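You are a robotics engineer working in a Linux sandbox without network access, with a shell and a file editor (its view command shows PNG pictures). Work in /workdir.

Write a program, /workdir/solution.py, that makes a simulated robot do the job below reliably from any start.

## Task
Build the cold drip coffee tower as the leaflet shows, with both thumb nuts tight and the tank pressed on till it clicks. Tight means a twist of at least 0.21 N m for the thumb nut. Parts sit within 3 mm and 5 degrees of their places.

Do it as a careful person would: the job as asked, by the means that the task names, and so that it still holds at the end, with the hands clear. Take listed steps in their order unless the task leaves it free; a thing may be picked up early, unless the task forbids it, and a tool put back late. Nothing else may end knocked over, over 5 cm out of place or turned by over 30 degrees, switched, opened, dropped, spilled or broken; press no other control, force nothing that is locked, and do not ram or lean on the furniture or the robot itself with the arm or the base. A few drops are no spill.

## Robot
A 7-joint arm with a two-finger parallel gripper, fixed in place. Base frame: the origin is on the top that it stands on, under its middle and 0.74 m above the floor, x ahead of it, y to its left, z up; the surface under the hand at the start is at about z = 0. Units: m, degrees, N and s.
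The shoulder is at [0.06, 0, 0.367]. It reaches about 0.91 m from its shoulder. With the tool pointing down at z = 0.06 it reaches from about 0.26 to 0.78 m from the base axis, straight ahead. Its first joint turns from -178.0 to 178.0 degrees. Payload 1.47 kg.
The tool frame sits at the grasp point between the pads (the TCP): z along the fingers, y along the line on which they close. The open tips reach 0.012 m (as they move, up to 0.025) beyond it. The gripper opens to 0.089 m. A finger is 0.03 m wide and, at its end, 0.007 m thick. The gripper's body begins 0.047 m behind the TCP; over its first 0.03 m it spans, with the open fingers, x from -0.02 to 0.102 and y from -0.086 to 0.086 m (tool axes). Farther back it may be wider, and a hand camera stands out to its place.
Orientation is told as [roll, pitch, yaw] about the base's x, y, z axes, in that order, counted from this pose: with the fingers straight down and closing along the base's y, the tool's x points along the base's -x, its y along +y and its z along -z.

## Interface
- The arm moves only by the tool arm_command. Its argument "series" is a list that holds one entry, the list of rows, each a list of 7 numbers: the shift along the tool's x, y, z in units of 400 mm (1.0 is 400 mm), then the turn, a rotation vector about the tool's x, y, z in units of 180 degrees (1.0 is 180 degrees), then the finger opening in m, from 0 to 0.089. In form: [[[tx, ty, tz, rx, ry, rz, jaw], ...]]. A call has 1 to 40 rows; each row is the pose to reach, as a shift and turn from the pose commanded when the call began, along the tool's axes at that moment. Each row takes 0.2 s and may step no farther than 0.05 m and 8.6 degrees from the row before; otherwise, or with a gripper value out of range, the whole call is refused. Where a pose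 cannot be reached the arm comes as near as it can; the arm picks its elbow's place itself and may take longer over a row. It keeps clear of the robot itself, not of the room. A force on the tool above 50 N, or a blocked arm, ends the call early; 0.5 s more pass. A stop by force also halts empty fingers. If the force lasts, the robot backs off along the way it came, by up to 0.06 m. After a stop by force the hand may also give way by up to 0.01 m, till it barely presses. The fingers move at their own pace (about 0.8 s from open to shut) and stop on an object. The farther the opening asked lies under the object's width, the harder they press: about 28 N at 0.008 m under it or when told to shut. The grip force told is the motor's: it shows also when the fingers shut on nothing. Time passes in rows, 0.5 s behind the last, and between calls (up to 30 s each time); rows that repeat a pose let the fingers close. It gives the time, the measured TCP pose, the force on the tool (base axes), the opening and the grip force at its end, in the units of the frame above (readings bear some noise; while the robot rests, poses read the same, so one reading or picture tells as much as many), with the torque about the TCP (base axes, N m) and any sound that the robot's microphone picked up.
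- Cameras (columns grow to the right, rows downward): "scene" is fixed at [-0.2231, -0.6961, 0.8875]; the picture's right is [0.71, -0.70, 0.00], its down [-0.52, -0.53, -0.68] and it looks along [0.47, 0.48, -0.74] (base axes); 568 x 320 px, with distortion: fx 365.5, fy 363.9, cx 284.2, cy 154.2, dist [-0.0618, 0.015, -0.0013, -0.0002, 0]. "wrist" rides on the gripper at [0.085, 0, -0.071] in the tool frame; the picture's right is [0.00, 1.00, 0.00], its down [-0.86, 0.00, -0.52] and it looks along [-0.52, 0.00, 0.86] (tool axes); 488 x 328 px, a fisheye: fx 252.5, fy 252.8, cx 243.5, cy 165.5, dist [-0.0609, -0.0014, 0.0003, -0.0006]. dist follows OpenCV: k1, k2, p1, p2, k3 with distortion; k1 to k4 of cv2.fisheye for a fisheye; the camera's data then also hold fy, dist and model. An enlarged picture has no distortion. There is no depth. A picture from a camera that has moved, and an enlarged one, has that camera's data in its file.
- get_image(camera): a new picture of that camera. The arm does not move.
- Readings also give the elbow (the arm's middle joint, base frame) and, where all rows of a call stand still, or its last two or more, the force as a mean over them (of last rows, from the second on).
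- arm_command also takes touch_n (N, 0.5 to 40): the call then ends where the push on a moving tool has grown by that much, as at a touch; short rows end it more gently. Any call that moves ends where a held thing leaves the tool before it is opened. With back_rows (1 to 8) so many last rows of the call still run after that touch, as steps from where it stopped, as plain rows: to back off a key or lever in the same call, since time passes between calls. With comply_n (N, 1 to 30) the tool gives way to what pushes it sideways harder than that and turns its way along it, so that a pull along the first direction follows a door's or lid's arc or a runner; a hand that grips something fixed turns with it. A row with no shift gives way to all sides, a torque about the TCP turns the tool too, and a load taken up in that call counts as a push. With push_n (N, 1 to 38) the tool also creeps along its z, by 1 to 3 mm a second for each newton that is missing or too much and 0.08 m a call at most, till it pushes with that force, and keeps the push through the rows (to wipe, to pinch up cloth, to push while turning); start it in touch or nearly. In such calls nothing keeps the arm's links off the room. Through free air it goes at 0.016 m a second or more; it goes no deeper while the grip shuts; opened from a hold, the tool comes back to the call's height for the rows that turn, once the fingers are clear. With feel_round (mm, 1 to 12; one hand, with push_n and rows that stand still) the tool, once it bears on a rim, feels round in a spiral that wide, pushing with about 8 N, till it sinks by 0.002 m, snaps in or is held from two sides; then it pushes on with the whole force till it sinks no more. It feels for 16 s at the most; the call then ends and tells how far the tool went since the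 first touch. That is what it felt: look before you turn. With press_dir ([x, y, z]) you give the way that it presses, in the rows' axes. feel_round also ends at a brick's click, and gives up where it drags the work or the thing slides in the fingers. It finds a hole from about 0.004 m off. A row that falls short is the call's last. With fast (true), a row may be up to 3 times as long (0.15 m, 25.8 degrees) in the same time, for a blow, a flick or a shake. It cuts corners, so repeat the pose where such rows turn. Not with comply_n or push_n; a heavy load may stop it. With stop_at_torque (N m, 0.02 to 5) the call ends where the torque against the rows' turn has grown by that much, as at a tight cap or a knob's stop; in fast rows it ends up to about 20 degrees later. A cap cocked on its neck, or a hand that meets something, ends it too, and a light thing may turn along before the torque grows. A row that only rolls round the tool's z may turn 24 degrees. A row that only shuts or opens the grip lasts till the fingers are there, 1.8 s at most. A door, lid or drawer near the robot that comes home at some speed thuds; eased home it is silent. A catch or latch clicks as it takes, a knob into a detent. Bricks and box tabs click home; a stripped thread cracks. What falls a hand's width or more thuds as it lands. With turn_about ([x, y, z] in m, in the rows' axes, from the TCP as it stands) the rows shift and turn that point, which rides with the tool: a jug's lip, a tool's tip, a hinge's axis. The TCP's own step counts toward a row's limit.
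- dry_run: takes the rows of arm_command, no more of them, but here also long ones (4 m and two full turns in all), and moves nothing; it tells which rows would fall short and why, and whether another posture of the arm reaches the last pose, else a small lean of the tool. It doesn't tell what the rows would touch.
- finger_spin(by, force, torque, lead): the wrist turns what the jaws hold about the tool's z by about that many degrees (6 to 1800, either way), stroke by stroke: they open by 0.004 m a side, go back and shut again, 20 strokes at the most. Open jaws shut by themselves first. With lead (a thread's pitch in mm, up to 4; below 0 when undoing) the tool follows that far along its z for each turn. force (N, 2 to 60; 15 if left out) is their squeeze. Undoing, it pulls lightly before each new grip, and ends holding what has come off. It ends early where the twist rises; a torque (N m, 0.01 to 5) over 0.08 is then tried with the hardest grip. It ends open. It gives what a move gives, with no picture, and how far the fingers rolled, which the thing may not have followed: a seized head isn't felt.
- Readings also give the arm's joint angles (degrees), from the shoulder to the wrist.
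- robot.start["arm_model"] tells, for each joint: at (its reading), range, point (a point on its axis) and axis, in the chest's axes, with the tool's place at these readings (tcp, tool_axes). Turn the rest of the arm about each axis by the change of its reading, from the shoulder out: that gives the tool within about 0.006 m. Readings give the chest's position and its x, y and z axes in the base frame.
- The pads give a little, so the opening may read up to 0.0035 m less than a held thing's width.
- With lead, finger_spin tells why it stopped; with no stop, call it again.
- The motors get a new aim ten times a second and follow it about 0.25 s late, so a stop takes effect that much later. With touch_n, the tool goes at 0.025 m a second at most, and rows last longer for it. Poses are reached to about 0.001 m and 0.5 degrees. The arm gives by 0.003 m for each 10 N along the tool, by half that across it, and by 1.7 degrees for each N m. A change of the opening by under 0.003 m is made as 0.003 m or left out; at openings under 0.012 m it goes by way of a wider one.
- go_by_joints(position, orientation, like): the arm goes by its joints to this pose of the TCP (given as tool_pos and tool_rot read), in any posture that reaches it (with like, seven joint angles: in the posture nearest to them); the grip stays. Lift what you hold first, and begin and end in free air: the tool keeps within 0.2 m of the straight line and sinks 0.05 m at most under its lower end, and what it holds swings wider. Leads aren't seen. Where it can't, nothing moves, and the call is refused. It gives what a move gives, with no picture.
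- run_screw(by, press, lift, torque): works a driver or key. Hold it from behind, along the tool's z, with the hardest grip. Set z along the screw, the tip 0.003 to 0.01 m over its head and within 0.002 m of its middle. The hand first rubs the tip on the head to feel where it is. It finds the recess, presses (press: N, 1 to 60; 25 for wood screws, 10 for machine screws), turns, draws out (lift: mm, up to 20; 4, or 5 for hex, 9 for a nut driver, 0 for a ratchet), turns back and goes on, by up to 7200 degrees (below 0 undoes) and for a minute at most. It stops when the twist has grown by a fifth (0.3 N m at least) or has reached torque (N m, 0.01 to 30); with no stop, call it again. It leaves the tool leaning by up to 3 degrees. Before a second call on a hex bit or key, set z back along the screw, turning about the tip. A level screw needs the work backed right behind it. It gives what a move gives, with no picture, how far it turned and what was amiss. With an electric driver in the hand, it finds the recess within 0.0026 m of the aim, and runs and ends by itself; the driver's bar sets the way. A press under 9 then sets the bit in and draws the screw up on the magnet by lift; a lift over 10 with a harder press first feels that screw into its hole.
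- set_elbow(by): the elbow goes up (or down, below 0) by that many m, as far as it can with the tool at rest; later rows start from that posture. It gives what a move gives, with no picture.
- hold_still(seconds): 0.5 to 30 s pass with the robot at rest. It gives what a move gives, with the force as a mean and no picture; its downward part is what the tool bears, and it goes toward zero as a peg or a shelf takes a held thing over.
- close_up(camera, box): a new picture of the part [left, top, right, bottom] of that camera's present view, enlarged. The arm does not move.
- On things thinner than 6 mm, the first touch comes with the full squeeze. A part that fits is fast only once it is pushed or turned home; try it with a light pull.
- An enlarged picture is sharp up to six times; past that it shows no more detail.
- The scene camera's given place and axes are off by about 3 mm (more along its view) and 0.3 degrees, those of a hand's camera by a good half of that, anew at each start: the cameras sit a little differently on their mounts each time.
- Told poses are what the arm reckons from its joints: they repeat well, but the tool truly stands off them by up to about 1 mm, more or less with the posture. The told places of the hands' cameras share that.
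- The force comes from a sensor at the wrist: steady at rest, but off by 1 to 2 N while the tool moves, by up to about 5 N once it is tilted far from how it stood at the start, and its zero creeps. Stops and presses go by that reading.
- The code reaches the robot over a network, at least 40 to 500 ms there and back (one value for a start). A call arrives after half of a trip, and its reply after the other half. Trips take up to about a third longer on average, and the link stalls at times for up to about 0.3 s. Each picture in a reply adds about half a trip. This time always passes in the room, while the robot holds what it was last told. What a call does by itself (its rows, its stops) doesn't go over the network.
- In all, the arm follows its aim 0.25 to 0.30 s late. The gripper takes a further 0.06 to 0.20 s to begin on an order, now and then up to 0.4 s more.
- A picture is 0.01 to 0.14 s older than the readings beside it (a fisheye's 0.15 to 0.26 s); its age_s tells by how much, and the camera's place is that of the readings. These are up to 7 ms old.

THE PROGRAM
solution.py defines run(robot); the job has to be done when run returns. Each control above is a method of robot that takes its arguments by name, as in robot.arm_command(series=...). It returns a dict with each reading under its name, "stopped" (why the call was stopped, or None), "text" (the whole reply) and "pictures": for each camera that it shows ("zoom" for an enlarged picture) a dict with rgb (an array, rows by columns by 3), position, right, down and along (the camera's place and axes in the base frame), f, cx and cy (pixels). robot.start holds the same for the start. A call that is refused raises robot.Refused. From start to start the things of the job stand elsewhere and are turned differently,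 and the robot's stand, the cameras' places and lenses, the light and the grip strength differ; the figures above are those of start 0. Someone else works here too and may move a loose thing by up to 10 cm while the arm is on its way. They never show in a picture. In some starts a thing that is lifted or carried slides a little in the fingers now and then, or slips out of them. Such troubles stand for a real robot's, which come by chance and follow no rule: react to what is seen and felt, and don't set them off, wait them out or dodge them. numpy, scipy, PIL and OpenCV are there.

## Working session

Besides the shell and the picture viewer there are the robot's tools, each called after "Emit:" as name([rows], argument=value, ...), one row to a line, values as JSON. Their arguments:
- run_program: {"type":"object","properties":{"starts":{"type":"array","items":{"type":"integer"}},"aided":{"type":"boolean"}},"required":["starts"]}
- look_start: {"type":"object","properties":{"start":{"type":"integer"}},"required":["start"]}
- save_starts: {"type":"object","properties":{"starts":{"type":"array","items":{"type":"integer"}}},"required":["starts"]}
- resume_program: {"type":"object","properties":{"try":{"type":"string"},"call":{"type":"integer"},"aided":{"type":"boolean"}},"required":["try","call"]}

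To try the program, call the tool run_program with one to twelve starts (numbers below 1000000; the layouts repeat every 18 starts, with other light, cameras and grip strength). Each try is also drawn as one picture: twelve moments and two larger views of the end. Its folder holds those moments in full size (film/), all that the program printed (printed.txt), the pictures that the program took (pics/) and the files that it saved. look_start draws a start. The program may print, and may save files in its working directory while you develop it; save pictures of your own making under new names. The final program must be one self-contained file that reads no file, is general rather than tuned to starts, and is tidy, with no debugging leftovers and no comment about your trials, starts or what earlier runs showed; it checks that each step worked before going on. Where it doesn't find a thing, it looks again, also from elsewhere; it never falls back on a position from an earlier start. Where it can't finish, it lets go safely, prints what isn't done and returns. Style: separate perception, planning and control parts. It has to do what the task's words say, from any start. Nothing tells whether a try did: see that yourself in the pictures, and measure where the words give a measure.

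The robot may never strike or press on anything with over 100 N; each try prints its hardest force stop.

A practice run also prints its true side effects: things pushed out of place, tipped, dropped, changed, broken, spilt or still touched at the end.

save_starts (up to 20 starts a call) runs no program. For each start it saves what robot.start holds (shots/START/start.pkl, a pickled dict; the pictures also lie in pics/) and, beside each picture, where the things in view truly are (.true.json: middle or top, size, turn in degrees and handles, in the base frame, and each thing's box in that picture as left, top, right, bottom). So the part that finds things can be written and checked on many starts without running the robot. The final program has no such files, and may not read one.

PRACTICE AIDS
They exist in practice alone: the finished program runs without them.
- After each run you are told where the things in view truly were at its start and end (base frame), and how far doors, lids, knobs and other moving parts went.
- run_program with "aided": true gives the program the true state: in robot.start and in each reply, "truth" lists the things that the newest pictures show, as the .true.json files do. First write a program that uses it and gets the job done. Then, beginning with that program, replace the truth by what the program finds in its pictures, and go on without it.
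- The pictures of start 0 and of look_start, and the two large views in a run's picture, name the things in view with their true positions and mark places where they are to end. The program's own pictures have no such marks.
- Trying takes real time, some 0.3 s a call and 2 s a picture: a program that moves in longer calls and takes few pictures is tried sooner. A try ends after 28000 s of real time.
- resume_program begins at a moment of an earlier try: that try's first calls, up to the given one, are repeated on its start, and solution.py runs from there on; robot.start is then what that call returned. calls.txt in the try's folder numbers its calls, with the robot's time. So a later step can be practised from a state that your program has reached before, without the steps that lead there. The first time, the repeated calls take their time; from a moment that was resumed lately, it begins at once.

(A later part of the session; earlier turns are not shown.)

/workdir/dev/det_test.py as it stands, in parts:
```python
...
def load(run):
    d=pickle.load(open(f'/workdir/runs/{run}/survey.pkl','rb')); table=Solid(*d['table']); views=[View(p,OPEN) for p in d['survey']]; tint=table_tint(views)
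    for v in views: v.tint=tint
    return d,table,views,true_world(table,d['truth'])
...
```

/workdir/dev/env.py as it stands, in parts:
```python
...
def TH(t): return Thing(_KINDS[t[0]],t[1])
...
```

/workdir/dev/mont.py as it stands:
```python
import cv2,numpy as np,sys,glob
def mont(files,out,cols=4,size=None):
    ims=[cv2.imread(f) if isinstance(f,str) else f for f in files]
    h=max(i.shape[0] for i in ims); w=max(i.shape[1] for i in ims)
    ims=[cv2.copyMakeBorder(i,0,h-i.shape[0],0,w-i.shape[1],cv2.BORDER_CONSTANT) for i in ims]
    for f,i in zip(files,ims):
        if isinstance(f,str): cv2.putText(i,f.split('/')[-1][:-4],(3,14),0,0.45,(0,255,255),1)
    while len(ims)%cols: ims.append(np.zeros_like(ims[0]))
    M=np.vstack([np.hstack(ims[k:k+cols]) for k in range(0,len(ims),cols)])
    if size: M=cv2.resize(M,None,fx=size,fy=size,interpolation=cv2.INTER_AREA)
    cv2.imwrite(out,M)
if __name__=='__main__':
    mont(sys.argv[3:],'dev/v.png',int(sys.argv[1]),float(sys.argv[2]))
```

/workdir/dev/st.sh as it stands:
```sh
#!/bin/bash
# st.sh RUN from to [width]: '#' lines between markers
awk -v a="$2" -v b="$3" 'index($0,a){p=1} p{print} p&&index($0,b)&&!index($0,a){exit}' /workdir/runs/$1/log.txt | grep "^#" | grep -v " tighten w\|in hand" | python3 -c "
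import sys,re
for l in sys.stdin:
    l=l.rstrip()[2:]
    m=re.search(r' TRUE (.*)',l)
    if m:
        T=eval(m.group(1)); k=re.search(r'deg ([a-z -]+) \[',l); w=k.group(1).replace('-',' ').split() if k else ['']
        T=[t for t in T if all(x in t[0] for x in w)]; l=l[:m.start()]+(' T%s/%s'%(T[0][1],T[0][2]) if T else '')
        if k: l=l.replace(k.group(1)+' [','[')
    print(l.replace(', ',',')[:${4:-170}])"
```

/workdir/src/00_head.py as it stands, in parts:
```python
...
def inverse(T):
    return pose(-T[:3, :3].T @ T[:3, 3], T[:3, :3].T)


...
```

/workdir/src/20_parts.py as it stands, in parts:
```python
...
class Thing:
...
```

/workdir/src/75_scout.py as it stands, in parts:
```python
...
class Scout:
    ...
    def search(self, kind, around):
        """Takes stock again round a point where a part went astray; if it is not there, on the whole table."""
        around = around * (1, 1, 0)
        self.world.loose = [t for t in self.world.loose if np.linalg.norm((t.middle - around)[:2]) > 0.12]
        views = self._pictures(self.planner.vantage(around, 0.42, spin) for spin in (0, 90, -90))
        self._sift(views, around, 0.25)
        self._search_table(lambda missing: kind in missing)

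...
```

```bash
cd /workdir; cat src/00_head* src/10_robot* | head -360
```

```text
"""Builds the cold drip coffee tower with a 7-joint arm and a wrist camera.

The file has five parts: geometry, the parts' models, perception, planning and control.
The job itself, in the leaflet's order, stands at the end. Units are m, N and degrees.
"""
from contextlib import suppress
from copy import copy
from dataclasses import dataclass, field, replace
from functools import cached_property, lru_cache
import heapq
import itertools

import cv2
import numpy as np
from scipy import ndimage
from scipy.optimize import least_squares
from scipy.spatial import ConvexHull
from scipy.spatial.transform import Rotation


class Trouble(Exception):
    """A step did not work out; the message says how."""


# ======================================================================================
# Geometry: poses are 4 x 4 matrices
# ======================================================================================

X, Y, Z = np.eye(3)
TOOL_DOWN = np.diag([-1.0, 1.0, -1.0])


def unit(v):
    return v / np.maximum(np.linalg.norm(v, axis=-1, keepdims=True), 1e-12)


def turn(axis, degrees):
    return Rotation.from_rotvec(np.asarray(axis, float) * degrees, degrees=True).as_matrix()


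def pose(position=(0, 0, 0), axes=np.eye(3)):
    T = np.eye(4)
    T[:3, :3], T[:3, 3] = axes, position
    return T


def inverse(T):
    return pose(-T[:3, :3].T @ T[:3, 3], T[:3, :3].T)


def apply(T, points):
    return np.asarray(points) @ T[:3, :3].T + T[:3, 3]


def shifted(T, by):
    return pose(T[:3, 3] + by, T[:3, :3])


def heading(degrees):
    return np.array([np.cos(np.radians(degrees)), np.sin(np.radians(degrees)), 0.0])


def bearing(v):
    return np.degrees(np.arctan2(v[1], v[0]))


def wrap(degrees, period=360.0):
    return (degrees + period / 2) % period - period / 2


def angle_between(a, b):
    return np.degrees(np.arccos(np.clip(unit(a) @ unit(b), -1, 1)))


def turn_between(a, b):
    """The smallest rotation that takes direction a to direction b."""
    axis = np.cross(a, b)
    return turn(unit(axis) if np.linalg.norm(axis) > 1e-9 else X, angle_between(a, b))


def tool_axes(yaw, pitch=0.0, roll=0.0):
    """The tool's axes; a positive pitch raises the camera's side of the hand."""
    return turn(Z, yaw) @ turn(Y, pitch) @ turn(X, roll) @ TOOL_DOWN


def between(A, B, share):
    spin = Rotation.from_matrix(A[:3, :3].T @ B[:3, :3]).as_rotvec()
    return pose(A[:3, 3] + share * (B[:3, 3] - A[:3, 3]),
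                A[:3, :3] @ Rotation.from_rotvec(share * spin).as_matrix())


def gap(A, B):
    """Distance and angle between two poses."""
    spin = Rotation.from_matrix(A[:3, :3].T @ B[:3, :3]).magnitude()
    return np.linalg.norm(A[:3, 3] - B[:3, 3]), np.degrees(spin)


@dataclass
class Solid:
    """A box (three half sizes) or a cylinder along z (radius and half length), whose sharp ends show as edges."""
    at: np.ndarray
    half: tuple
    material: str = None
    sharp: tuple = (-1, 1)

    @property
    def top(self):
        up = np.abs(self.at[2, :3])
        return self.at[2, 3] + (up if len(self.half) == 3 else np.array([np.hypot(*up[:2]), up[2]])) @ self.half

    def distance(self, points):
        p = (points - self.at[:3, 3]) @ self.at[:3, :3]
        if len(self.half) == 2:
            p = np.stack([np.hypot(p[..., 0], p[..., 1]), p[..., 2]], -1)
        d = np.abs(p) - self.half
        return np.linalg.norm(np.maximum(d, 0), axis=-1) + np.minimum(d.max(-1), 0)

    def skin(self, step):
        """Points on the surface, about step apart."""
        def spread(half):
            return np.linspace(-half, half, int(np.ceil(2 * half / step)) + 1)
        if len(self.half) == 2:
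            radius, half = self.half
            around = np.linspace(0, 2 * np.pi, max(8, int(2 * np.pi * radius / step)), endpoint=False)
            rings = [(radius, z) for z in spread(half)] + [(radius / 2, -half), (radius / 2, half)]
            points = np.array([(r * np.cos(a), r * np.sin(a), z) for r, z in rings for a in around])
        else:
            points = np.array(list(itertools.product(*map(spread, self.half))))
            points = points[(np.abs(points) >= np.array(self.half) - 1e-9).any(1)]
        return apply(self.at, points)

    def moved(self, T):
        return replace(self, at=T @ self.at)

    def grown(self, sideways, endways):
        by = np.r_[np.full(len(self.half) - 1, sideways), endways]
        return replace(self, half=tuple(np.maximum(self.half + by, 1e-4)))

    def entry(self, eye, points):
        """Where the rays from eye through the points enter, in shares of the way to each; inf if they miss."""
        start = (eye - self.at[:3, 3]) @ self.at[:3, :3]
        ways = (points - eye) @ self.at[:3, :3] + 1e-12
        flat = slice(2 if len(self.half) == 2 else 0, 3)
        half = np.array(self.half[-1:] if len(self.half) == 2 else self.half)
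        ends = (np.stack([-half, half])[:, None] - start[flat]) / ways[:, flat]
        near, far = ends.min(0).max(1), ends.max(0).min(1)
        if len(self.half) == 2:
            a, b = (ways[:, :2] ** 2).sum(1), ways[:, :2] @ start[:2]
            spread = b * b - a * (start[:2] @ start[:2] - self.half[0] ** 2)
            root = np.sqrt(np.maximum(spread, 0))
            near, far = np.maximum(near, (-b - root) / a), np.minimum(far, np.where(spread > 0, (root - b) / a, -1))
        return np.where((near < far) & (far > 0), near, np.inf)

    def edges(self, eye, step):
        """The edges seen from eye: points, their tangents, and whether each lies on the outline."""
        eye = (eye - self.at[:3, 3]) @ self.at[:3, :3]
        found = []

        def straight(middle, axis, half, outline):
            count = max(1, int(2 * half / step))
            points = middle + np.outer((np.arange(count) + 0.5) * 2 / count - 1, axis) * half
            found.append((points, np.tile(axis, (count, 1)), np.full(count, outline)))

        if len(self.half) == 2:
            radius, half = self.half
            out = np.array([heading(a) for a in np.linspace(0, 360, max(16, int(6.3 * radius / step)), False)])
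            for end in self.sharp if half else (np.sign(eye[2]),):
                face, side = end * eye[2] > half, out @ eye > radius
                seen = face | side
                found.append(((out * radius + Z * end * half)[seen], np.cross(Z, out[seen]), (face != side)[seen]))
            if np.hypot(*eye[:2]) > 1.05 * radius and half:
                aside = np.degrees(np.arccos(radius / np.hypot(*eye[:2])))
                for side in (-1, 1):
                    straight(heading(bearing(eye) + side * aside) * radius, Z, half, True)
        else:
            for k, signs in itertools.product(range(3), itertools.product((-1, 1), repeat=2)):
                side = np.insert(signs, k, 0)
                facing = (side * eye > self.half).sum()
                if facing:
                    straight(side * self.half, np.eye(3)[k], self.half[k], facing == 1)
        points, tangents, outline = map(np.concatenate, zip(*found or [(np.zeros((0, 3)),) * 2 + (np.zeros(0, bool),)]))
        return apply(self.at, points), tangents @ self.at[:3, :3].T, outline


def hidden(point, eye, solids):
    return any(s.entry(eye, point[None])[0] < 1 for s in solids if s.material != "glass")


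def box(x, y, z, material=None):
    low, high = np.sort(np.array([x, y, z], float), axis=1).T
    return Solid(pose((low + high) / 2), tuple((high - low) / 2), material)


def cylinder(radius, z, x=0.0, y=0.0, material=None, sharp=(-1, 1)):
    return Solid(pose((x, y, (z[0] + z[1]) / 2)), (radius, abs(z[1] - z[0]) / 2), material, sharp)


def bar(start, end, half_width, half_thickness):
    """A box from start to end; its width lies as near to the x axis as it can."""
    start, end = np.array(start, float), np.array(end, float)
    along = unit(end - start)
    across = unit(X - along * along[0])
    return Solid(pose((start + end) / 2, np.column_stack([across, np.cross(along, across), along])),
                 (half_width, half_thickness, np.linalg.norm(end - start) / 2))


# ======================================================================================
# Models: the robot
# ======================================================================================

OPEN = 0.089
SHOULDER = np.array([0.06, 0.0, 0.367])
CAMERA = pose((0.085, 0.0, -0.071), np.column_stack([Y, (-0.8566, 0, -0.5159), (-0.5159, 0, 0.8566)]))
CAMERA_TILT = 31.06
STAND = [box((-0.135, 0.135), (-0.135, 0.215), (0.068, 0.1)), cylinder(0.125, (0.0, 0.07)),
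         cylinder(0.064, (0.1, 0.3), 0.06)]
POLE = [cylinder(0.032, (0.1, 1.0), -0.095, 0.175), box((-0.15, 0.02), (0.1, 0.25), (0.78, 1.0))]


def finger_reach(opening):
    """How far the finger tips stand beyond the TCP; they advance as the hand shuts."""
    return np.sqrt(0.0547 ** 2 - (0.035 - (OPEN - opening) / 2) ** 2) - 0.030


def finger_solids(opening):
    tip, face = finger_reach(opening), opening / 2
    knuckle = np.interp(opening, (0, 0.021, 0.056, OPEN), (0.054, 0.062, 0.075, 0.087))
    rise = np.interp(opening, (0, 0.021, 0.056, OPEN), (-0.040, -0.045, -0.055, -0.069))
    solids = []
    for side in (-1, 1):
        joint = (0, side * (face + 0.011), tip - 0.046)
        elbow = (0, side * (knuckle - 0.006), rise)
        solids += [box((-0.0155, 0.0155), (side * face, side * (face + 0.007)), (tip - 0.040, tip)),
                   box((-0.009, 0.009), (side * face, side * (face + 0.0135)), (tip - 0.040, tip - 0.009)),
                   bar(joint, (0, side * 0.02, -0.064), 0.013, 0.006),
                   bar(joint, elbow, 0.007, 0.008), bar(elbow, (0, side * 0.04, -0.085), 0.007, 0.007)]
    return solids


def palm_solids():
    return [box((-0.023, 0.031), (-0.051, 0.051), (-0.075, -0.047)),
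            box((-0.031, 0.035), (-0.051, 0.051), (-0.112, -0.075)),
            box((-0.037, 0.037), (-0.048, 0.048), (-0.152, -0.112)),
            box((-0.057, -0.03), (-0.016, 0.016), (-0.121, -0.082)),
            Solid(pose((0.095, 0, -0.084), turn(Y, -CAMERA_TILT)), (0.0125, 0.013, 0.0125)),
            Solid(pose((0.06, 0, -0.106), turn(Y, -CAMERA_TILT)), (0.031, 0.005, 0.005)),
            box((-0.011, 0.011), (-0.053, -0.03), (-0.176, -0.154)), cylinder(0.041, (-0.24, -0.15))]


@lru_cache(maxsize=None)
def finger_points(opening):
    return np.vstack([s.skin(0.005) for s in finger_solids(opening)])


@lru_cache(maxsize=None)
def palm_points():
    return np.vstack([s.skin(0.008) for s in palm_solids()])


def hand_points(opening):
    """Points on the hand's surface, in the tool's frame."""
    return np.vstack([finger_points(round(opening, 3)), palm_points()])


class Kinematics:
    """The arm's joints and links, from the model that the robot tells."""

    # Balls round the links: the joint that carries them, their place in the straight arm, their radius.
    BALLS = [(1, (0.06, 0.105, 0.367), 0.07), (1, (0.06, 0.1, 0.45), 0.065), (1, (0.06, 0.04, 0.51), 0.06),
             (1, (0.06, 0.0, 0.56), 0.056), (2, (0.085, 0.0, 0.62), 0.056), (2, (0.112, -0.015, 0.66), 0.06),
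             (3, (0.112, -0.095, 0.66), 0.062), (3, (0.075, -0.09, 0.71), 0.055), (3, (0.04, -0.055, 0.755), 0.054),
             (3, (0.035, 0.0, 0.78), 0.056), (3, (0.035, 0.0, 0.825), 0.052), (4, (0.035, -0.005, 0.87), 0.052),
             (4, (0.035, -0.04, 0.91), 0.046), (4, (0.035, -0.07, 0.955), 0.042), (4, (0.035, -0.07, 1.0), 0.046),
             (5, (0.035, -0.015, 1.003), 0.048), (5, (0.035, 0.025, 1.003), 0.048), (5, (0.0, 0.0, 1.025), 0.048),
             (5, (-0.041, 0.0, 1.005), 0.046)]

    def __init__(self, start):
        model = start["arm_model"]
        chest = pose(start["chest position"], np.array(start["chest axes"]).T)
        self.range = np.array(model["range"], float) + (4, -4)
        self.range[3:] = (38, self.range[3, 1] + 2.5), (-115, 115), (-35, self.range[5, 1]), (-160, 160)
        self.axes = unit(np.array(model["axis"]) @ chest[:3, :3].T)
        self.points = apply(chest, model["point"])
        self.tool = chest @ pose(model["tcp"], Rotation.from_matrix(np.array(model["tool_axes"]).T).as_matrix())
        _, self.axes, self.points, self.tool = self._chain(-np.array(model["at"]))

    def _chain(self, joints):
        spins = Rotation.from_rotvec(self.axes * np.radians(joints)[:, None]).as_matrix()
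        links = np.tile(np.eye(4), (7, 1, 1))
        links[:, :3, :3] = spins
        links[:, :3, 3] = self.points - np.einsum("nij,nj->ni", spins, self.points)
        for k in range(1, 7):
            links[k] = links[k - 1] @ links[k]
        axes = np.einsum("nij,nj->ni", links[:, :3, :3], self.axes)
        points = np.einsum("nij,nj->ni", links[:, :3, :3], self.points) + links[:, :3, 3]
        return links, axes, points, links[6] @ self.tool

    def forward(self, joints):
        return self._chain(np.asarray(joints, float))[3]

    def balls(self, joints):
        links = self._chain(np.asarray(joints, float))[0]
        return (np.array([apply(links[k], place) for k, place, _ in self.BALLS]),
                np.array([radius for *_, radius in self.BALLS]))

    def _rates(self, joints):
        _, axes, points, tool = self._chain(joints)
        return tool, np.vstack([np.cross(axes, tool[:3, 3] - points).T, 0.3 * axes.T])

    def solve(self, target, guess, free=np.ones(7)):
        """Joint angles near guess that reach target with the free joints; None if it is out of reach."""
        joints = np.array(guess, float)
        for _ in range(25):
            tool, J = self._rates(joints)
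            spin = Rotation.from_matrix(target[:3, :3] @ tool[:3, :3].T).as_rotvec()
            error = np.r_[target[:3, 3] - tool[:3, 3], 0.3 * spin]
            if np.linalg.norm(error) < 1e-4:
                return joints
            J = J * free
            step = np.degrees(J.T @ np.linalg.solve(J @ J.T + 2e-5 * np.eye(6), error))
            joints += step * min(1, 25 / np.abs(step).max())
        return None

    def allows(self, joints):
        return joints is not None and ((joints >= self.range[:, 0]) & (joints <= self.range[:, 1])).all()

    def postures(self, target):
        """Elbow-up joint angles for a pose: first with the arm in one plane, then with the elbow swung aside."""
        wrist = target[:3, 3] - 0.25 * target[:3, 2] - SHOULDER
        azimuth, span = bearing(wrist), np.linalg.norm(wrist)
        bend = np.interp(span, (0.2, 0.45, 0.6, 0.72), (175, 135, 100, 50))
        lean = np.interp(span, (0.2, 0.45, 0.72), (-35, 0, 55))
        spin = wrap(180 + azimuth - bearing(target[:3, 1]) + 90)
        joints = self.solve(target, (azimuth, lean, 0, bend, 0, 180 - bend - lean, spin), np.arange(7) != 2)
        queue = [] if joints is None else [(joints, np.eye(7)[2] * (1, -1)[side], 0) for side in (0, 1)]
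        for count, (joints, swing, steps) in enumerate(queue):
            if count and self.allows(wrap(joints)):
                yield wrap(joints)
            idle = np.linalg.svd(self._rates(joints)[1])[2][-1]
            idle *= np.sign(idle @ swing)
            further = self.solve(target, joints + 22 * idle) if steps < 7 else None
            if further is not None:
                queue.append((further, idle, steps + 1))
```

```bash
cd /workdir; export OMP_NUM_THREADS=1 OPENBLAS_NUM_THREADS=1; cat > /tmp/t3.py <<'E'
exec(open('/workdir/dev/env.py').read())
rows=pickle.load(open('/tmp/s_a.pkl','rb'))+pickle.load(open('/tmp/s_b.pkl','rb'))
def err(t,r): return None if t is None else np.round((t.middle-r['T'])*1e3,1).tolist()
G=lambda r,k:r[k] and TH(r[k])
print(len(rows))
for r in sorted(rows,key=lambda r:r['kind']):
    wa,wsa,wb,wsb=r['w']; a=G(r,'a')
    if max(wsa,wsb)-max(wa,wb)>0.06 or np.abs(a.middle-r['T']).max()>0.003:
        s=G(r,'sb') if wsb>wsa else G(r,'sa'); diff=s and Thing(a.kind,s.at@inverse(G(r,'b').at)@a.at)
        print(r['run'],r['tag'],r['kind'][:7],'%.2f %.2f'%(max(wsa,wsb)-wa,max(wsa,wsb)-max(wa,wb)),'pri',err(a,r),'held',err(G(r,'ha'),r),'slid',err(s,r),'diff',err(diff,r),r['Tt'])
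E
python3 /tmp/t3.py | sed 's/, /,/g'
```

```text
373
104 d041 carafe 0.22 0.11 pri [0.1,-0.5,2.1] held [0.2,-1.2,1.5] slid [0.1,-0.5,-0.6] diff [0.1,-0.7,-0.3] 0
104 d044 carafe 0.37 0.36 pri [-0.2,-1.2,9.1] held [-0.7,-1.3,8.9] slid [-0.0,-0.8,-0.8] diff [-0.1,-1.0,-0.5] 0
104 d046 carafe 0.32 0.32 pri [0.8,-0.4,9.3] held [1.1,-0.7,9.3] slid [0.6,-0.6,-0.5] diff [0.8,-0.5,-0.1] 1
t96 d126 collar 0.21 0.09 pri [0.5,0.5,0.3] held [0.2,0.4,0.6] slid [-1.8,-0.1,-2.2] diff [-1.1,0.1,-1.2] 0
t96 d130 collar 0.22 0.10 pri [0.2,-0.4,0.1] held [0.1,-0.0,0.4] slid [-0.4,1.8,-2.2] diff [-0.2,1.2,-1.2] 1
101 d173 collar 0.42 0.42 pri [0.9,0.4,-3.3] held [0.8,0.0,-2.9] slid [-0.5,-1.1,-2.0] diff [-1.2,-1.6,-1.7] 0
101 d175 collar 0.46 0.46 pri [0.3,-0.7,-3.5] held [0.5,-0.8,-3.5] slid [-0.8,-1.8,-1.8] diff [-1.5,-2.4,-1.5] 1
101 d184 collar 0.41 0.41 pri [1.4,-0.7,-3.2] held [1.6,-0.6,-3.0] slid [1.7,0.7,-1.0] diff [1.6,-0.1,-0.6] 1
102 d134 collar 0.17 0.17 pri [-1.4,0.9,-0.4] held [-1.3,1.3,-0.7] slid [1.3,-1.3,-2.8] diff [-0.2,-0.2,-1.4] 0
t95 d191 drip va 0.19 0.03 pri [0.3,-0.4,3.0] held [1.0,-1.1,2.2] slid [-0.4,0.2,-0.9] diff [0.7,-0.8,0.7] 1
101 d082 grounds 0.12 0.06 pri [-0.1,0.6,1.3] held [0.1,0.4,0.9] slid [-0.2,0.7,0.8] diff [0.5,0.1,2.1] 0
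107 d063 grounds 0.10 0.09 pri [0.5,0.4,-0.2] held [0.6,0.4,-0.2] slid [0.9,1.2,-0.7] diff [0.6,0.3,0.6] 0
t92 d025 long sl 0.14 0.06 pri [-1.6,1.0,-0.1] held [-1.5,1.2,0.2] slid [-0.4,0.3,-0.2] diff [1.5,-1.1,3.3] 0
t96 d031 long sl 0.26 0.20 pri [-2.2,-0.5,5.0] held [-2.2,-0.1,4.4] slid [-7.5,-2.1,-4.4] diff [-6.1,-1.8,-0.8] 9
t96 d033 long sl 0.34 0.25 pri [-0.9,-3.1,5.2] held [-0.4,-3.2,4.9] slid [-1.5,-5.1,-0.2] diff [-1.1,-4.1,3.6] 3
t96 d038 long sl 0.11 0.10 pri [1.8,-2.4,0.0] held [1.7,-2.5,0.1] slid [0.6,-1.3,-0.3] diff [0.5,-1.1,-0.4] 0
t96 d042 long sl 0.07 0.07 pri [-2.0,3.0,0.3] held [-1.9,3.0,0.3] slid [-1.0,1.6,-0.1] diff [-1.0,1.4,-0.1] 0
t98 d021 long sl 0.10 0.01 pri [-3.7,-0.4,-0.8] held [-3.7,-0.4,-0.8] slid [-4.9,-0.7,-4.4] diff [-4.0,-0.4,-0.9] 0
t98 d025 long sl 0.10 0.02 pri [-4.0,-1.0,-0.8] held [-4.0,-1.0,-0.8] slid [-3.9,-0.9,-3.0] diff [-3.0,-0.6,0.5] 0
t98 d031 long sl 0.10 0.01 pri [-3.3,-2.7,-0.7] held [-3.3,-2.7,-0.6] slid [-4.7,-4.0,-4.9] diff [-4.0,-3.3,-1.5] 0
t98 d035 long sl 0.07 0.02 pri [-4.1,-0.6,-0.6] held [-4.1,-0.6,-0.5] slid [-4.3,-0.7,-3.4] diff [-3.3,-0.3,0.1] 0
100 d035 long sl 0.12 0.10 pri [-0.2,-3.1,-2.1] held [-0.1,-3.2,-1.9] slid [-0.2,-1.3,0.6] diff [-0.2,-1.4,0.2] 0
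101 d025 long sl 0.07 0.07 pri [-0.7,1.8,-0.0] held [-0.6,1.6,-1.2] slid [0.6,-0.3,0.3] diff [0.0,0.6,0.9] 2
101 d029 long sl 0.08 0.08 pri [-1.2,2.1,-0.1] held [-1.2,2.0,-1.0] slid [0.0,0.1,0.2] diff [-0.6,1.0,0.7] 2
101 d031 long sl 0.17 0.16 pri [0.8,2.0,-0.5] held [0.9,1.9,-0.8] slid [0.3,0.5,0.2] diff [0.6,1.5,0.8] 3
102 d029 long sl 0.09 0.06 pri [-3.4,0.7,-0.6] held [-3.4,-0.1,-0.4] slid [-6.3,0.5,0.2] diff [-3.9,0.6,3.4] 0
102 d039 long sl 0.09 -0.00 pri [-3.3,-1.7,-0.3] held [-3.1,-2.0,-0.2] slid [-6.0,-3.3,-5.2] diff [-4.2,-2.3,-1.6] 0
t92 d084 short s 0.10 0.08 pri [0.0,1.0,-0.4] held [0.3,-0.2,-1.3] slid [0.1,0.3,-1.5] diff [0.4,-0.6,-0.2] 1
t96 d091 short s 0.22 0.06 pri [0.1,1.4,0.3] held [0.4,0.6,-0.3] slid [0.4,1.3,-2.1] diff [0.4,0.4,-0.8] 1
t95 d100 small-h 0.24 0.24 pri [-0.0,0.3,0.5] held [-0.7,1.3,0.5] slid [-0.0,0.3,-1.0] diff [0.0,0.3,-1.0] 0
t95 d103 small-h 0.12 0.12 pri [-0.3,0.4,0.4] held [-1.0,-1.2,0.4] slid [-0.3,0.8,-1.6] diff [-0.3,0.8,-1.6] 0
t94 d057 wide-ho 0.07 0.07 pri [-0.6,0.3,-1.7] held [-0.1,-1.4,-1.7] slid [-0.4,-1.0,-1.1] diff [-0.4,-0.1,0.3] 2
t95 d051 wide-ho 0.16 0.06 pri [1.2,0.0,0.9] held [1.5,-0.2,0.9] slid [0.1,0.4,-1.0] diff [0.9,-0.0,0.6] 15
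t95 d054 wide-ho 0.23 0.06 pri [-0.5,0.8,1.6] held [-0.6,1.1,1.6] slid [-0.4,-0.2,-0.8] diff [-0.5,0.5,0.9] 0
t98 d051 wide-ho 1.26 0.02 pri [-1.4,0.3,-4.5] held None slid [-0.5,0.9,-2.0] diff [-1.7,-0.2,-5.4] 6
t98 d054 wide-ho 1.23 0.08 pri [0.4,0.2,-4.7] held None slid [-0.1,0.3,-1.3] diff [0.8,1.2,-4.8] 1
104 d067 wide-ho 1.28 1.28 pri [0.1,0.1,-3.7] held None slid [0.2,0.2,-0.9] diff [0.5,0.3,-0.5] 10
104 d069 wide-ho 0.08 0.08 pri [-0.7,0.6,-1.7] held [-0.4,-0.1,-1.7] slid [-0.4,-0.0,-1.3] diff [-0.5,0.2,-0.8] 2
```

```bash
cd /workdir; dev/st.sh 021_start98 "=== STEP 0" "=== STEP 2" 150; dev/st.sh 021_start102 "=== STEP 0" "=== STEP 1" 150
```

```text
=== STEP 0 long sleeve call 91
move 0.5s long sleeve [427.4,394.9,60.3] t0.0 y-0.0 hold 0 room 23.1 spot None
d018 _sight w1.48 ev1.00 len0.21 d [-0.1,-0.8,1.1] 0.0deg [427.3,394.1,61.5] t0.0 y-165.0  T[0.428,0.394,0.063]/0
d019 _sight w1.41 ev0.99 len0.24 d [-0.1,-0.8,1.1] 0.0deg [427.3,394.1,61.5] t0.0 y-165.0  T[0.428,0.394,0.063]/0
d020 _gripped w1.28 ev0.93 len0.17 d [-1.9,-0.3,0.0] 0.0deg [425.4,393.8,62.5] t0.0 y-165.0  T[0.429,0.395,0.063]/0
d021 check w1.19 ev0.87 len0.17 d [-0.0,0.1,0.0] 0.0deg [425.3,393.6,182.2] t0.1 y-165.0  T[0.429,0.394,0.183]/0
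d022 check w1.28 ev0.96 len0.17 d [-2.7,-0.6,-4.9] 1.2deg [422.6,393.0,177.3] t1.2 y-165.0  T[0.429,0.394,0.183]/0
d023 _sight_seat w1.34 ev0.88 len0.19 d [-0.5,-0.2,0.1] 0.1deg [280.3,39.0,121.2] t0.0 y96.9 
d024 _sight_seat w1.36 ev0.90 len0.13 d [-0.2,-0.1,-0.2] 0.0deg rod [288.6,-30.6,121.0] t0.0 y96.9
d025 check w1.30 ev0.88 len0.17 d [0.0,-0.0,0.0] 0.0deg [274.0,7.0,325.2] t0.1 y-157.9  T[0.278,0.008,0.326]/0
d026 check w1.38 ev0.95 len0.18 d [1.8,0.5,-0.5] 0.7deg [275.9,7.6,324.8] t0.8 y-157.9  T[0.278,0.008,0.326]/0
insert True [-2.1,-0.4,-0.0]
d027 sits_right w1.24 ev0.96 len0.27 d [-2.8,-0.4,-0.3] 0.0deg [285.7,-31.0,73.7] t0.0 y96.9  T[0.29,-0.03,0.075]/0
=== STEP 1 long sleeve call 179
move 0.3s long sleeve [416.0,325.3,61.3] t0.0 y0.0 hold 0 room 37.5 spot None
d028 _sight w1.46 ev1.00 len0.21 d [-0.1,-0.4,0.1] 0.0deg [416.0,324.9,61.5] t0.0 y-135.0  T[0.417,0.325,0.063]/0
d029 _sight w1.40 ev0.98 len0.24 d [-0.1,-0.5,0.2] 0.0deg [415.9,324.8,61.5] t0.0 y-135.0  T[0.417,0.325,0.063]/0
d030 _gripped w1.32 ev0.94 len0.17 d [-2.1,-1.8,0.0] 0.0deg [413.8,323.0,62.5] t0.0 y-135.0  T[0.417,0.325,0.063]/0
d031 check w1.23 ev0.87 len0.17 d [0.0,-0.0,0.1] 0.0deg [413.7,322.3,182.4] t0.0 y-135.0  T[0.417,0.325,0.183]/0
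d032 check w1.33 ev0.95 len0.17 d [-1.6,-1.5,-4.1] 0.3deg [412.1,320.8,178.2] t0.3 y-135.0  T[0.417,0.325,0.183]/0
d033 _sight_seat w1.37 ev0.90 len0.20 d [0.1,0.2,0.1] 0.4deg [280.4,39.2,121.3] t0.0 y97.3 
d034 _sight_seat w1.37 ev0.91 len0.09 d [0.1,0.0,0.1] 0.0deg rod [271.5,108.7,121.4] t0.0 y97.3
d035 check w1.32 ev0.91 len0.17 d [-0.0,-0.0,0.1] 0.0deg [256.9,145.4,325.5] t0.0 y-158.2  T[0.261,0.146,0.326]/0
d036 check w1.37 ev0.95 len0.18 d [-0.6,-0.3,-3.4] 0.8deg [256.3,145.1,322.0] t0.8 y-158.2  T[0.261,0.146,0.326]/0
insert True [-1.5,-0.9,-0.5]
d037 sits_right w1.23 ev0.96 len0.27 d [-3.3,-1.5,-0.6] 0.0deg [268.2,107.2,73.8] t0.0 y97.3  T[0.273,0.109,0.075]/0
=== STEP 2 carafe call 261
=== STEP 0 long sleeve call 147
move 0.4s long sleeve [423.1,135.1,61.8] t0.0 y-0.0 hold 0 room 18.7 spot None
d026 _sight w1.41 ev0.99 len0.21 d [-0.6,-0.2,-0.3] 0.0deg [422.5,134.9,61.5] t0.0 y180.0  T[0.424,0.135,0.063]/0
d027 _sight w1.33 ev0.96 len0.24 d [-0.5,-0.2,-0.2] 0.0deg [422.6,134.9,61.6] t0.0 y-180.0  T[0.424,0.135,0.063]/0
d028 _gripped w1.26 ev0.91 len0.18 d [-2.2,0.2,0.0] 0.0deg [420.4,134.9,62.5] t0.0 y-180.0  T[0.424,0.134,0.063]/0
d029 check w1.14 ev0.85 len0.18 d [-0.0,-0.8,0.2] 0.0deg [420.6,133.9,182.6] t0.0 y-180.0  T[0.424,0.134,0.183]/0
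d030 check w1.23 ev0.95 len0.17 d [-2.9,-0.2,0.8] 2.9deg [417.7,134.5,183.2] t2.9 y-180.0  T[0.424,0.134,0.183]/0
d031 _sight_seat w1.33 ev0.88 len0.19 d [-0.0,-0.0,0.2] 0.0deg [314.4,-185.1,121.6] t0.0 y88.3 
d032 _sight_seat w1.39 ev0.91 len0.09 d [-0.0,0.0,-0.2] 0.0deg rod [312.4,-255.0,121.4] t0.0 y88.3
d033 check w1.31 ev0.92 len0.18 d [0.3,0.5,-0.0] 0.0deg [333.9,-220.3,326.0] t0.2 y148.3  T[0.337,-0.222,0.326]/0
d034 check w1.34 ev0.96 len0.18 d [-0.9,1.3,-5.1] 2.6deg [332.8,-219.5,321.0] t2.7 y148.3  T[0.337,-0.222,0.326]/0
insert True [-1.4,0.6,-0.4]
d035 sits_right w1.24 ev0.99 len0.27 d [-2.4,1.4,-0.5] 0.0deg [309.9,-253.7,73.9] t0.0 y88.3  T[0.314,-0.256,0.075]/0
=== STEP 1 long sleeve call 237
```

```bash
cd /workdir; ls runs/021_start94 | grep -v "^d[0-9]" | head -40; tail -5 runs/021_start94/calls.txt; cat dev/logrobot.py; dev/st.sh 021_start94 "=== STEP 13" "END" 150
```

```text
calls.txt
end.pkl
film
film.png
log.txt
pics
printed.txt
solution.py
state00.pkl
state01.pkl
state02.pkl
state03.pkl
state04.pkl
state05.pkl
state06.pkl
state07.pkl
state08.pkl
state09.pkl
state10.pkl
state11.pkl
state12.pkl
state13.pkl
state14.pkl
state15.pkl
1288 2071.8 s hold_still
1289 2071.9 s close_up
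1290 2072.9 s arm_command
1291 2074.0 s hold_still
1292 2074.2 s close_up

import pickle as _pk, time as _tm
class _Log:
    """dev only: logs every call to log.txt"""
    def __init__(s,r): s._r=r; s.start=r.start; s.Refused=r.Refused; s.f=open('log.txt','w'); s.n=0; s.calls=[]; s.t0=_tm.time()
    def note(s,*a): print('#',*a,file=s.f,flush=True)
    def __getattr__(s,name):
        fn=getattr(s._r,name)
        def call(**kw):
            k2={k:(('%d rows->'%len(v[0]))+str(np.round(np.array(v[0][-1])*[400,400,400,180,180,180,1000],1).tolist()) if k=='series' else (np.round(v,3).tolist() if not isinstance(v,str) else v)) for k,v in kw.items()}
            s.n+=1
            try: r=fn(**kw)
            except s.Refused as e:
                print(s.n,name,k2,'REFUSED',e,file=s.f,flush=True); raise
            std=('time_s','tool_pos','tool_rot','contact_force','moment','opening','grip_force','joint angles')
            skip=std+('elbow','joints allow','chest ','truth')
            extra=' | '.join(l for l in r['text'].split('\n') if not l.startswith(skip))
            print(s.n,'[%.0f]'%(_tm.time()-s.t0),name,k2,*[r[k] for k in std if k in r],extra if name not in('close_up','get_image') else '',file=s.f,flush=True)
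            s.truth=r.get('truth') or s.__dict__.get('truth',[])
            return r
        return call
=== STEP 13 drip valve call 1101
move 5.6s drip valve [311.8,-456.8,19.7] t0.0 y-0.0 hold 1 room 60.0 spot None
d198 _sight w1.47 ev0.99 len0.27 d [0.1,-0.3,-0.5] 0.0deg [311.9,-457.1,19.2] t0.0 y120.0  T[0.312,-0.457,0.02]/0
d199 _sight w1.45 ev0.97 len0.28 d [0.1,-0.3,-0.4] 0.0deg [312.0,-457.1,19.2] t0.0 y120.0  T[0.312,-0.457,0.02]/0
d200 _gripped w1.43 ev0.96 len0.25 d [0.7,-0.5,-0.0] 0.0deg [312.0,-458.0,20.0] t0.0 y120.0  T[0.312,-0.457,0.02]/0
d201 check w1.38 ev0.92 len0.25 d [0.0,-0.0,-0.0] 0.0deg [311.7,-457.2,140.5] t0.0 y120.0  T[0.312,-0.457,0.14]/0
d202 check w1.45 ev0.97 len0.25 d [-1.0,1.7,-1.3] 0.8deg [310.7,-455.5,139.2] t0.8 y120.0  T[0.312,-0.457,0.14]/0
d203 _sight_seat w1.37 ev0.98 len0.46 d [0.6,0.9,-1.1] 0.0deg [249.9,-275.6,216.3] t0.0 y92.8  T[0.25,-0.276,0.217]/0
d204 check w1.44 ev0.98 len0.24 d [0.2,0.1,-0.0] 0.0deg [282.6,-254.6,292.8] t0.1 y122.9  T[0.283,-0.256,0.294]/0
d205 check w1.46 ev0.99 len0.24 d [0.4,-0.4,0.3] 0.3deg [282.8,-255.0,293.1] t0.4 y122.9  T[0.283,-0.256,0.294]/0
insert True [-0.6,1.4,-0.3]
d206 sits_right w1.45 ev0.96 len0.21 d [0.3,-0.5,-0.4] 0.7deg [250.1,-276.1,220.9] t0.7 y92.8  T[0.251,-0.276,0.222]/0
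d207 sits_right w1.45 ev0.96 len0.21 d [0.2,-0.6,-0.3] 0.9deg [250.1,-276.1,221.0] t0.9 y92.8  T[0.251,-0.276,0.222]/0
=== STEP 14 tank call 1148
move 5.2s tank [401.4,-314.8,27.4] t90.0 y135.8 hold F56/15 room 42.3 spot tank [320.0,-500.0,27.8] t90.0 y-62.5
d208 _sight w1.15 ev0.81 len0.73 d [0.1,-0.4,0.6] 0.1deg tank [401.5,-315.2,27.9] t90.0 y135.7
d209 _sight w1.11 ev0.79 len0.72 d [0.3,-0.4,0.8] 0.2deg tank [401.7,-315.2,28.2] t90.0 y136.0
d210 _gripped w1.05 ev0.72 len0.59 d [0.3,0.2,0.0] 0.9deg tank [402.4,-314.6,27.8] t90.0 y135.1
d211 check w1.01 ev0.75 len0.59 d [-0.0,0.0,0.0] 0.0deg tank [402.7,-314.9,147.4] t89.9 y135.2
d212 check w1.05 ev0.79 len0.59 d [-0.2,-0.0,-0.3] 0.4deg tank [402.5,-314.9,147.1] t90.3 y135.3
d213 check w0.90 ev0.60 len0.61 d [0.0,0.5,-0.5] 0.0deg tank [320.3,-499.8,119.7] t90.0 y-62.8
d214 check w1.08 ev0.74 len0.56 d [0.2,-0.3,-3.4] 3.9deg tank [320.5,-500.6,116.8] t86.1 y-62.8
guess 1.5s 1 False tank [320.3,-499.5,27.7] t90.0 y-62.2 d215
d216 identify 2.0s [320.0,-500.0,28.0] tank [320.2,-499.6,28.0] t90.0 y-62.3 ev0.00
move 2.1s tank [320.2,-499.6,28.0] t90.0 y-62.3 hold F56/30 room 44.3 spot tank [320.0,-500.0,40.0] t0.0 y27.5
d217 _sight w1.01 ev0.78 len0.78 d [0.1,-0.2,0.1] 0.1deg tank [320.2,-499.7,28.1] t90.0 y-62.4
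d218 _sight w1.01 ev0.80 len0.76 d [0.3,-0.5,0.2] 0.0deg tank [320.4,-500.1,28.2] t90.0 y-62.3
d219 _gripped w1.04 ev0.82 len0.69 d [0.5,-0.1,-0.0] 0.1deg tank [320.8,-500.2,27.8] t90.0 y-62.3
d220 check w1.04 ev0.83 len0.69 d [-0.0,-0.0,-0.1] 0.0deg tank [320.1,-499.8,146.5] t90.2 y-62.3
d221 check w1.07 ev0.87 len0.70 d [-0.0,0.1,-0.2] 0.6deg tank [320.1,-499.6,146.4] t90.8 y-62.3
d222 check w1.08 ev0.88 len0.69 d [0.0,-0.0,0.0] 0.0deg tank [319.4,-499.8,159.8] t0.2 y-17.5
d223 check w1.12 ev0.91 len0.70 d [0.3,-0.1,-0.1] 0.7deg tank [319.7,-499.9,159.7] t0.6 y-17.5
move 0.1s tank [320.0,-500.0,40.0] t0.0 y-17.5 hold 0 room 60.0 spot None
d224 _sight w1.04 ev0.81 len0.76 d [0.4,0.2,-0.8] 0.0deg tank [320.4,-499.8,39.2] t0.0 y117.5
d225 _sight w1.05 ev0.81 len0.76 d [0.7,-0.1,-0.4] 0.0deg tank [320.7,-500.1,39.6] t0.0 y117.5
d226 _gripped w1.03 ev0.83 len0.69 d [0.5,-0.2,-0.0] 0.0deg tank [321.2,-500.3,40.0] t0.0 y117.5
d227 check w1.01 ev0.81 len0.69 d [0.3,-0.1,-0.2] 0.0deg tank [321.2,-500.3,159.7] t0.0 y117.5
d228 check w1.03 ev0.81 len0.69 d [-0.2,0.4,-0.9] 0.1deg tank [320.7,-499.7,159.1] t0.2 y117.5
d229 _sight_seat w1.49 ev0.99 len0.20 d [0.1,-0.2,0.1] 0.0deg [250.3,-276.4,221.5] t0.0 y92.8  T[0.251,-0.276,0.222]/0
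d230 check w0.93 ev0.81 len0.69 d [0.3,-0.0,-0.2] 0.0deg tank [283.8,-254.6,322.2] t0.2 y122.8
d231 check w0.93 ev0.81 len0.69 d [-0.3,0.5,-1.0] 0.0deg tank [283.2,-254.1,321.4] t0.2 y122.8
insert True [0.3,-0.4,1.4]
d232 sits_right w0.93 ev0.83 len0.77 d [-0.1,-0.3,-0.2] 0.2deg tank [250.2,-276.6,272.3] t0.2 y92.8
d233 sits_right w0.94 ev0.83 len0.77 d [-0.4,0.0,-0.5] 0.6deg tank [249.9,-276.3,272.0] t0.6 y92.8
=== STEP 15 lid call 1255
move 1.7s lid [444.4,-634.5,13.4] t0.0 y0.0 hold 1 room 60.0 spot None
d234 _sight w1.40 ev0.91 len0.56 d [1.3,-0.7,0.9] 0.0deg [445.7,-635.1,14.4] t0.0 y-15.0  T[0.445,-0.635,0.015]/0
d235 _sight w1.34 ev0.86 len0.53 d [1.1,-0.6,1.4] 0.0deg [445.4,-635.1,14.8] t0.0 y-15.0  T[0.445,-0.635,0.015]/0
d236 _gripped w1.34 ev0.87 len0.37 d [0.9,-0.7,0.0] 0.0deg [446.4,-635.6,14.5] t0.0 y-15.0  T[0.445,-0.634,0.015]/0
d237 check w1.29 ev0.83 len0.37 d [0.0,-0.0,0.0] 0.0deg [446.0,-634.8,133.3] t0.0 y-15.0  T[0.445,-0.634,0.133]/0
d238 check w1.31 ev0.85 len0.38 d [-0.6,0.4,0.8] 0.0deg [445.4,-634.4,134.1] t0.0 y-15.0  T[0.445,-0.634,0.133]/0
d239 _sight_seat w1.04 ev0.92 len0.35 d [0.6,-0.5,0.3] 0.0deg tank [250.4,-276.8,272.8] t0.0 y92.8
d240 check w1.29 ev0.85 len0.38 d [-0.0,-0.0,0.0] 0.0deg [283.2,-254.8,372.0] t0.1 y122.9  T[0.284,-0.256,0.372]/0
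d241 check w1.27 ev0.83 len0.38 d [0.2,-0.6,0.5] 0.8deg [283.5,-255.4,372.5] t0.7 y122.9  T[0.284,-0.256,0.372]/0
insert True [0.6,-0.1,-1.8]
d242 sits_right w1.34 ev0.87 len0.53 d [0.1,-0.4,-0.3] 0.3deg [250.5,-277.2,322.0] t0.3 y92.8  T[0.251,-0.278,0.321]/0
d243 sits_right w1.34 ev0.87 len0.53 d [0.1,-0.4,-0.3] 0.3deg [250.5,-277.2,322.0] t0.3 y92.8  T[0.251,-0.278,0.321]/0
END
```

```bash
cd /workdir; for r in 94 95 96 98 99 100 102 104 107; do python3 - $r <<'E'
import sys,re
last={}
for l in open(f'/workdir/runs/021_start{sys.argv[1]}/log.txt'):
    m=re.search(r' TRUE (.*)',l)
    if m and ('sits_right' in l or '_sight_seat' in l or 'tighten' in l):
        for n,c,t in eval(m[1]): last[n]=c
print(sys.argv[1],{k:[round(x*1000) for x in v[:2]] for k,v in last.items() if any(w in k for w in('base','small','valve','lid','tank','nut'))})
E
done
```

```text
94 {'drip tower base': [249, -276], 'small carafe': [249, -276], 'small hole shelf': [250, -276], 'thumb nut': [246, -205], 'drip valve': [251, -276], 'tank lid': [251, -278]}
95 {'drip tower base': [268, -157], 'small carafe': [269, -157], 'small hole shelf': [267, -157], 'thumb nut': [285, -89], 'drip valve': [267, -157], 'water tank': [268, -158], 'tank lid': [269, -158]}
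96 {'drip tower base': [257, -278], 'small carafe': [257, -278], 'small hole shelf': [258, -277], 'thumb nut': [256, -207], 'drip valve': [258, -277], 'tank lid': [258, -278]}
98 {'drip tower base': [279, 38], 'small carafe': [281, 39], 'small hole shelf': [280, 38], 'thumb nut': [274, 107], 'drip valve': [281, 38], 'tank lid': [282, 39]}
99 {'drip tower base': [258, -187], 'small carafe': [258, -188], 'small hole shelf': [257, -187], 'thumb nut': [210, -134], 'drip valve': [257, -188], 'tank lid': [258, -189]}
100 {'drip tower base': [242, 223], 'small carafe': [243, 223], 'small hole shelf': [243, 223], 'thumb nut': [229, 291], 'drip valve': [244, 223], 'tank lid': [245, 223]}
102 {'drip tower base': [313, -186], 'small carafe': [314, -185], 'small hole shelf': [313, -185], 'thumb nut': [314, -116], 'drip valve': [314, -185], 'tank lid': [314, -185]}
104 {'drip tower base': [214, -160], 'small carafe': [216, -161], 'small hole shelf': [214, -161], 'thumb nut': [259, -107], 'drip valve': [214, -160], 'tank lid': [214, -162]}
107 {'drip tower base': [174, -183], 'small carafe': [175, -183], 'small hole shelf': [178, -181], 'thumb nut': [192, -113], 'drip valve': [178, -181], 'tank lid': [178, -181]}
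```

```bash
cd /workdir; python3 - <<'E'
import re,numpy as np,collections
D=collections.defaultdict(list); H=collections.defaultdict(list); S=collections.defaultdict(list)
for r in (94,95,96,98,99,100,102,104,107,101,106,92):
    base=None;step=None;chk=None
    for l in open(f'/workdir/runs/021_start{r}/log.txt'):
        if not l.startswith('#'): continue
        m=re.match(r'# === STEP \d+ (.*) call',l)
        if m: step=m[1]
        m=re.search(r'calib .* base \[([-\d.]+), ([-\d.]+)',l)
        if m: b=np.array([float(m[1])-60,float(m[2])]); o=b/np.linalg.norm(b); R=np.array([o,[-o[1],o[0]]])
        m=re.match(r'# d\d+ (check|_sight_seat) .*deg ([a-z -]+) (\[.*?\]) t.* TRUE (.*)',l)
        if m:
            T=[t for t in eval(m[4]) if all(x in t[0] for x in m[2].replace('-',' ').split())]
            if T:
                e=R@(np.array(eval(m[3]))[:2]-np.array(T[0][1][:2])*1e3)
                if m[1]=='check': chk=[e] if chk is None or len(chk)==2 else chk+[e]
                else: S[step].append(e)
        m=re.match(r'# insert True (.*)',l)
        if m:
            D[step].append(R@np.array(eval(m[1]))[:2])
            if chk: H[step].append(chk[0])
            chk=None
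f=lambda a:'n%d med %s sd %s'%(len(a),np.round(np.median(a,0),1),np.round(np.std(a,0),1)) if len(a) else ''
for k in D: print('%-17s'%k,'drift',f(D[k]),'| inhand err',f(H[k]),'| seat err',f(S[k]))
E
```

```text
long sleeve       drift n24 med [-1.5 -0.3] sd [0.9 0.8] | inhand err n24 med [-1.6 -0.3] sd [1.5 0.8] | seat err 
carafe            drift n12 med [ 0.3 -0. ] sd [0.4 0.3] | inhand err n12 med [ 0.2 -0.3] sd [0.5 0.4] | seat err 
wide-hole shelf   drift n12 med [0.1 0.1] sd [0.5 0.4] | inhand err n12 med [0.1 0.1] sd [0.6 0.5] | seat err 
grounds cup       drift n12 med [0.3 0. ] sd [0.5 0.4] | inhand err n12 med [-0.3 -0.1] sd [0.5 0.5] | seat err n12 med [-0.3 -0.2] sd [0.6 0.7]
stem filter       drift n12 med [0.4 0.1] sd [0.4 0.3] | inhand err n12 med [0.2 0. ] sd [0.7 0.5] | seat err n12 med [-0.5 -0.2] sd [0.5 0.5]
short sleeve      drift n22 med [0.4 0.2] sd [0.5 0.4] | inhand err n22 med [-0.1  0.3] sd [0.5 0.5] | seat err 
small-hole shelf  drift n10 med [0.5 0.1] sd [0.3 0.3] | inhand err n10 med [ 0.1 -0.1] sd [0.4 0.4] | seat err 
collar            drift n20 med [-0.3  0.2] sd [0.7 0.4] | inhand err n20 med [-0.3  0.2] sd [1.1 0.5] | seat err 
thumb nut         drift n20 med [-0.1  0. ] sd [0.6 0.4] | inhand err n20 med [0.1 0. ] sd [0.5 0.6] | seat err 
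drip valve        drift n9 med [-0.2  0.3] sd [0.7 0.5] | inhand err n9 med [-1.4 -0.2] sd [0.6 0.5] | seat err n9 med [-0.2  0. ] sd [0.4 0.4]
tank              drift n9 med [0.4 0. ] sd [0.2 0.3] | inhand err n2 med [ 0.6 -0.4] sd [0.1 0.7] | seat err n9 med [ 0.3 -0.3] sd [0.4 0.4]
lid               drift n10 med [0.3 0. ] sd [0.2 0.4] | inhand err n10 med [-1.2  0. ] sd [0.6 0.5] | seat err n1 med [-0.2 -0. ] sd [0. 0.]
```

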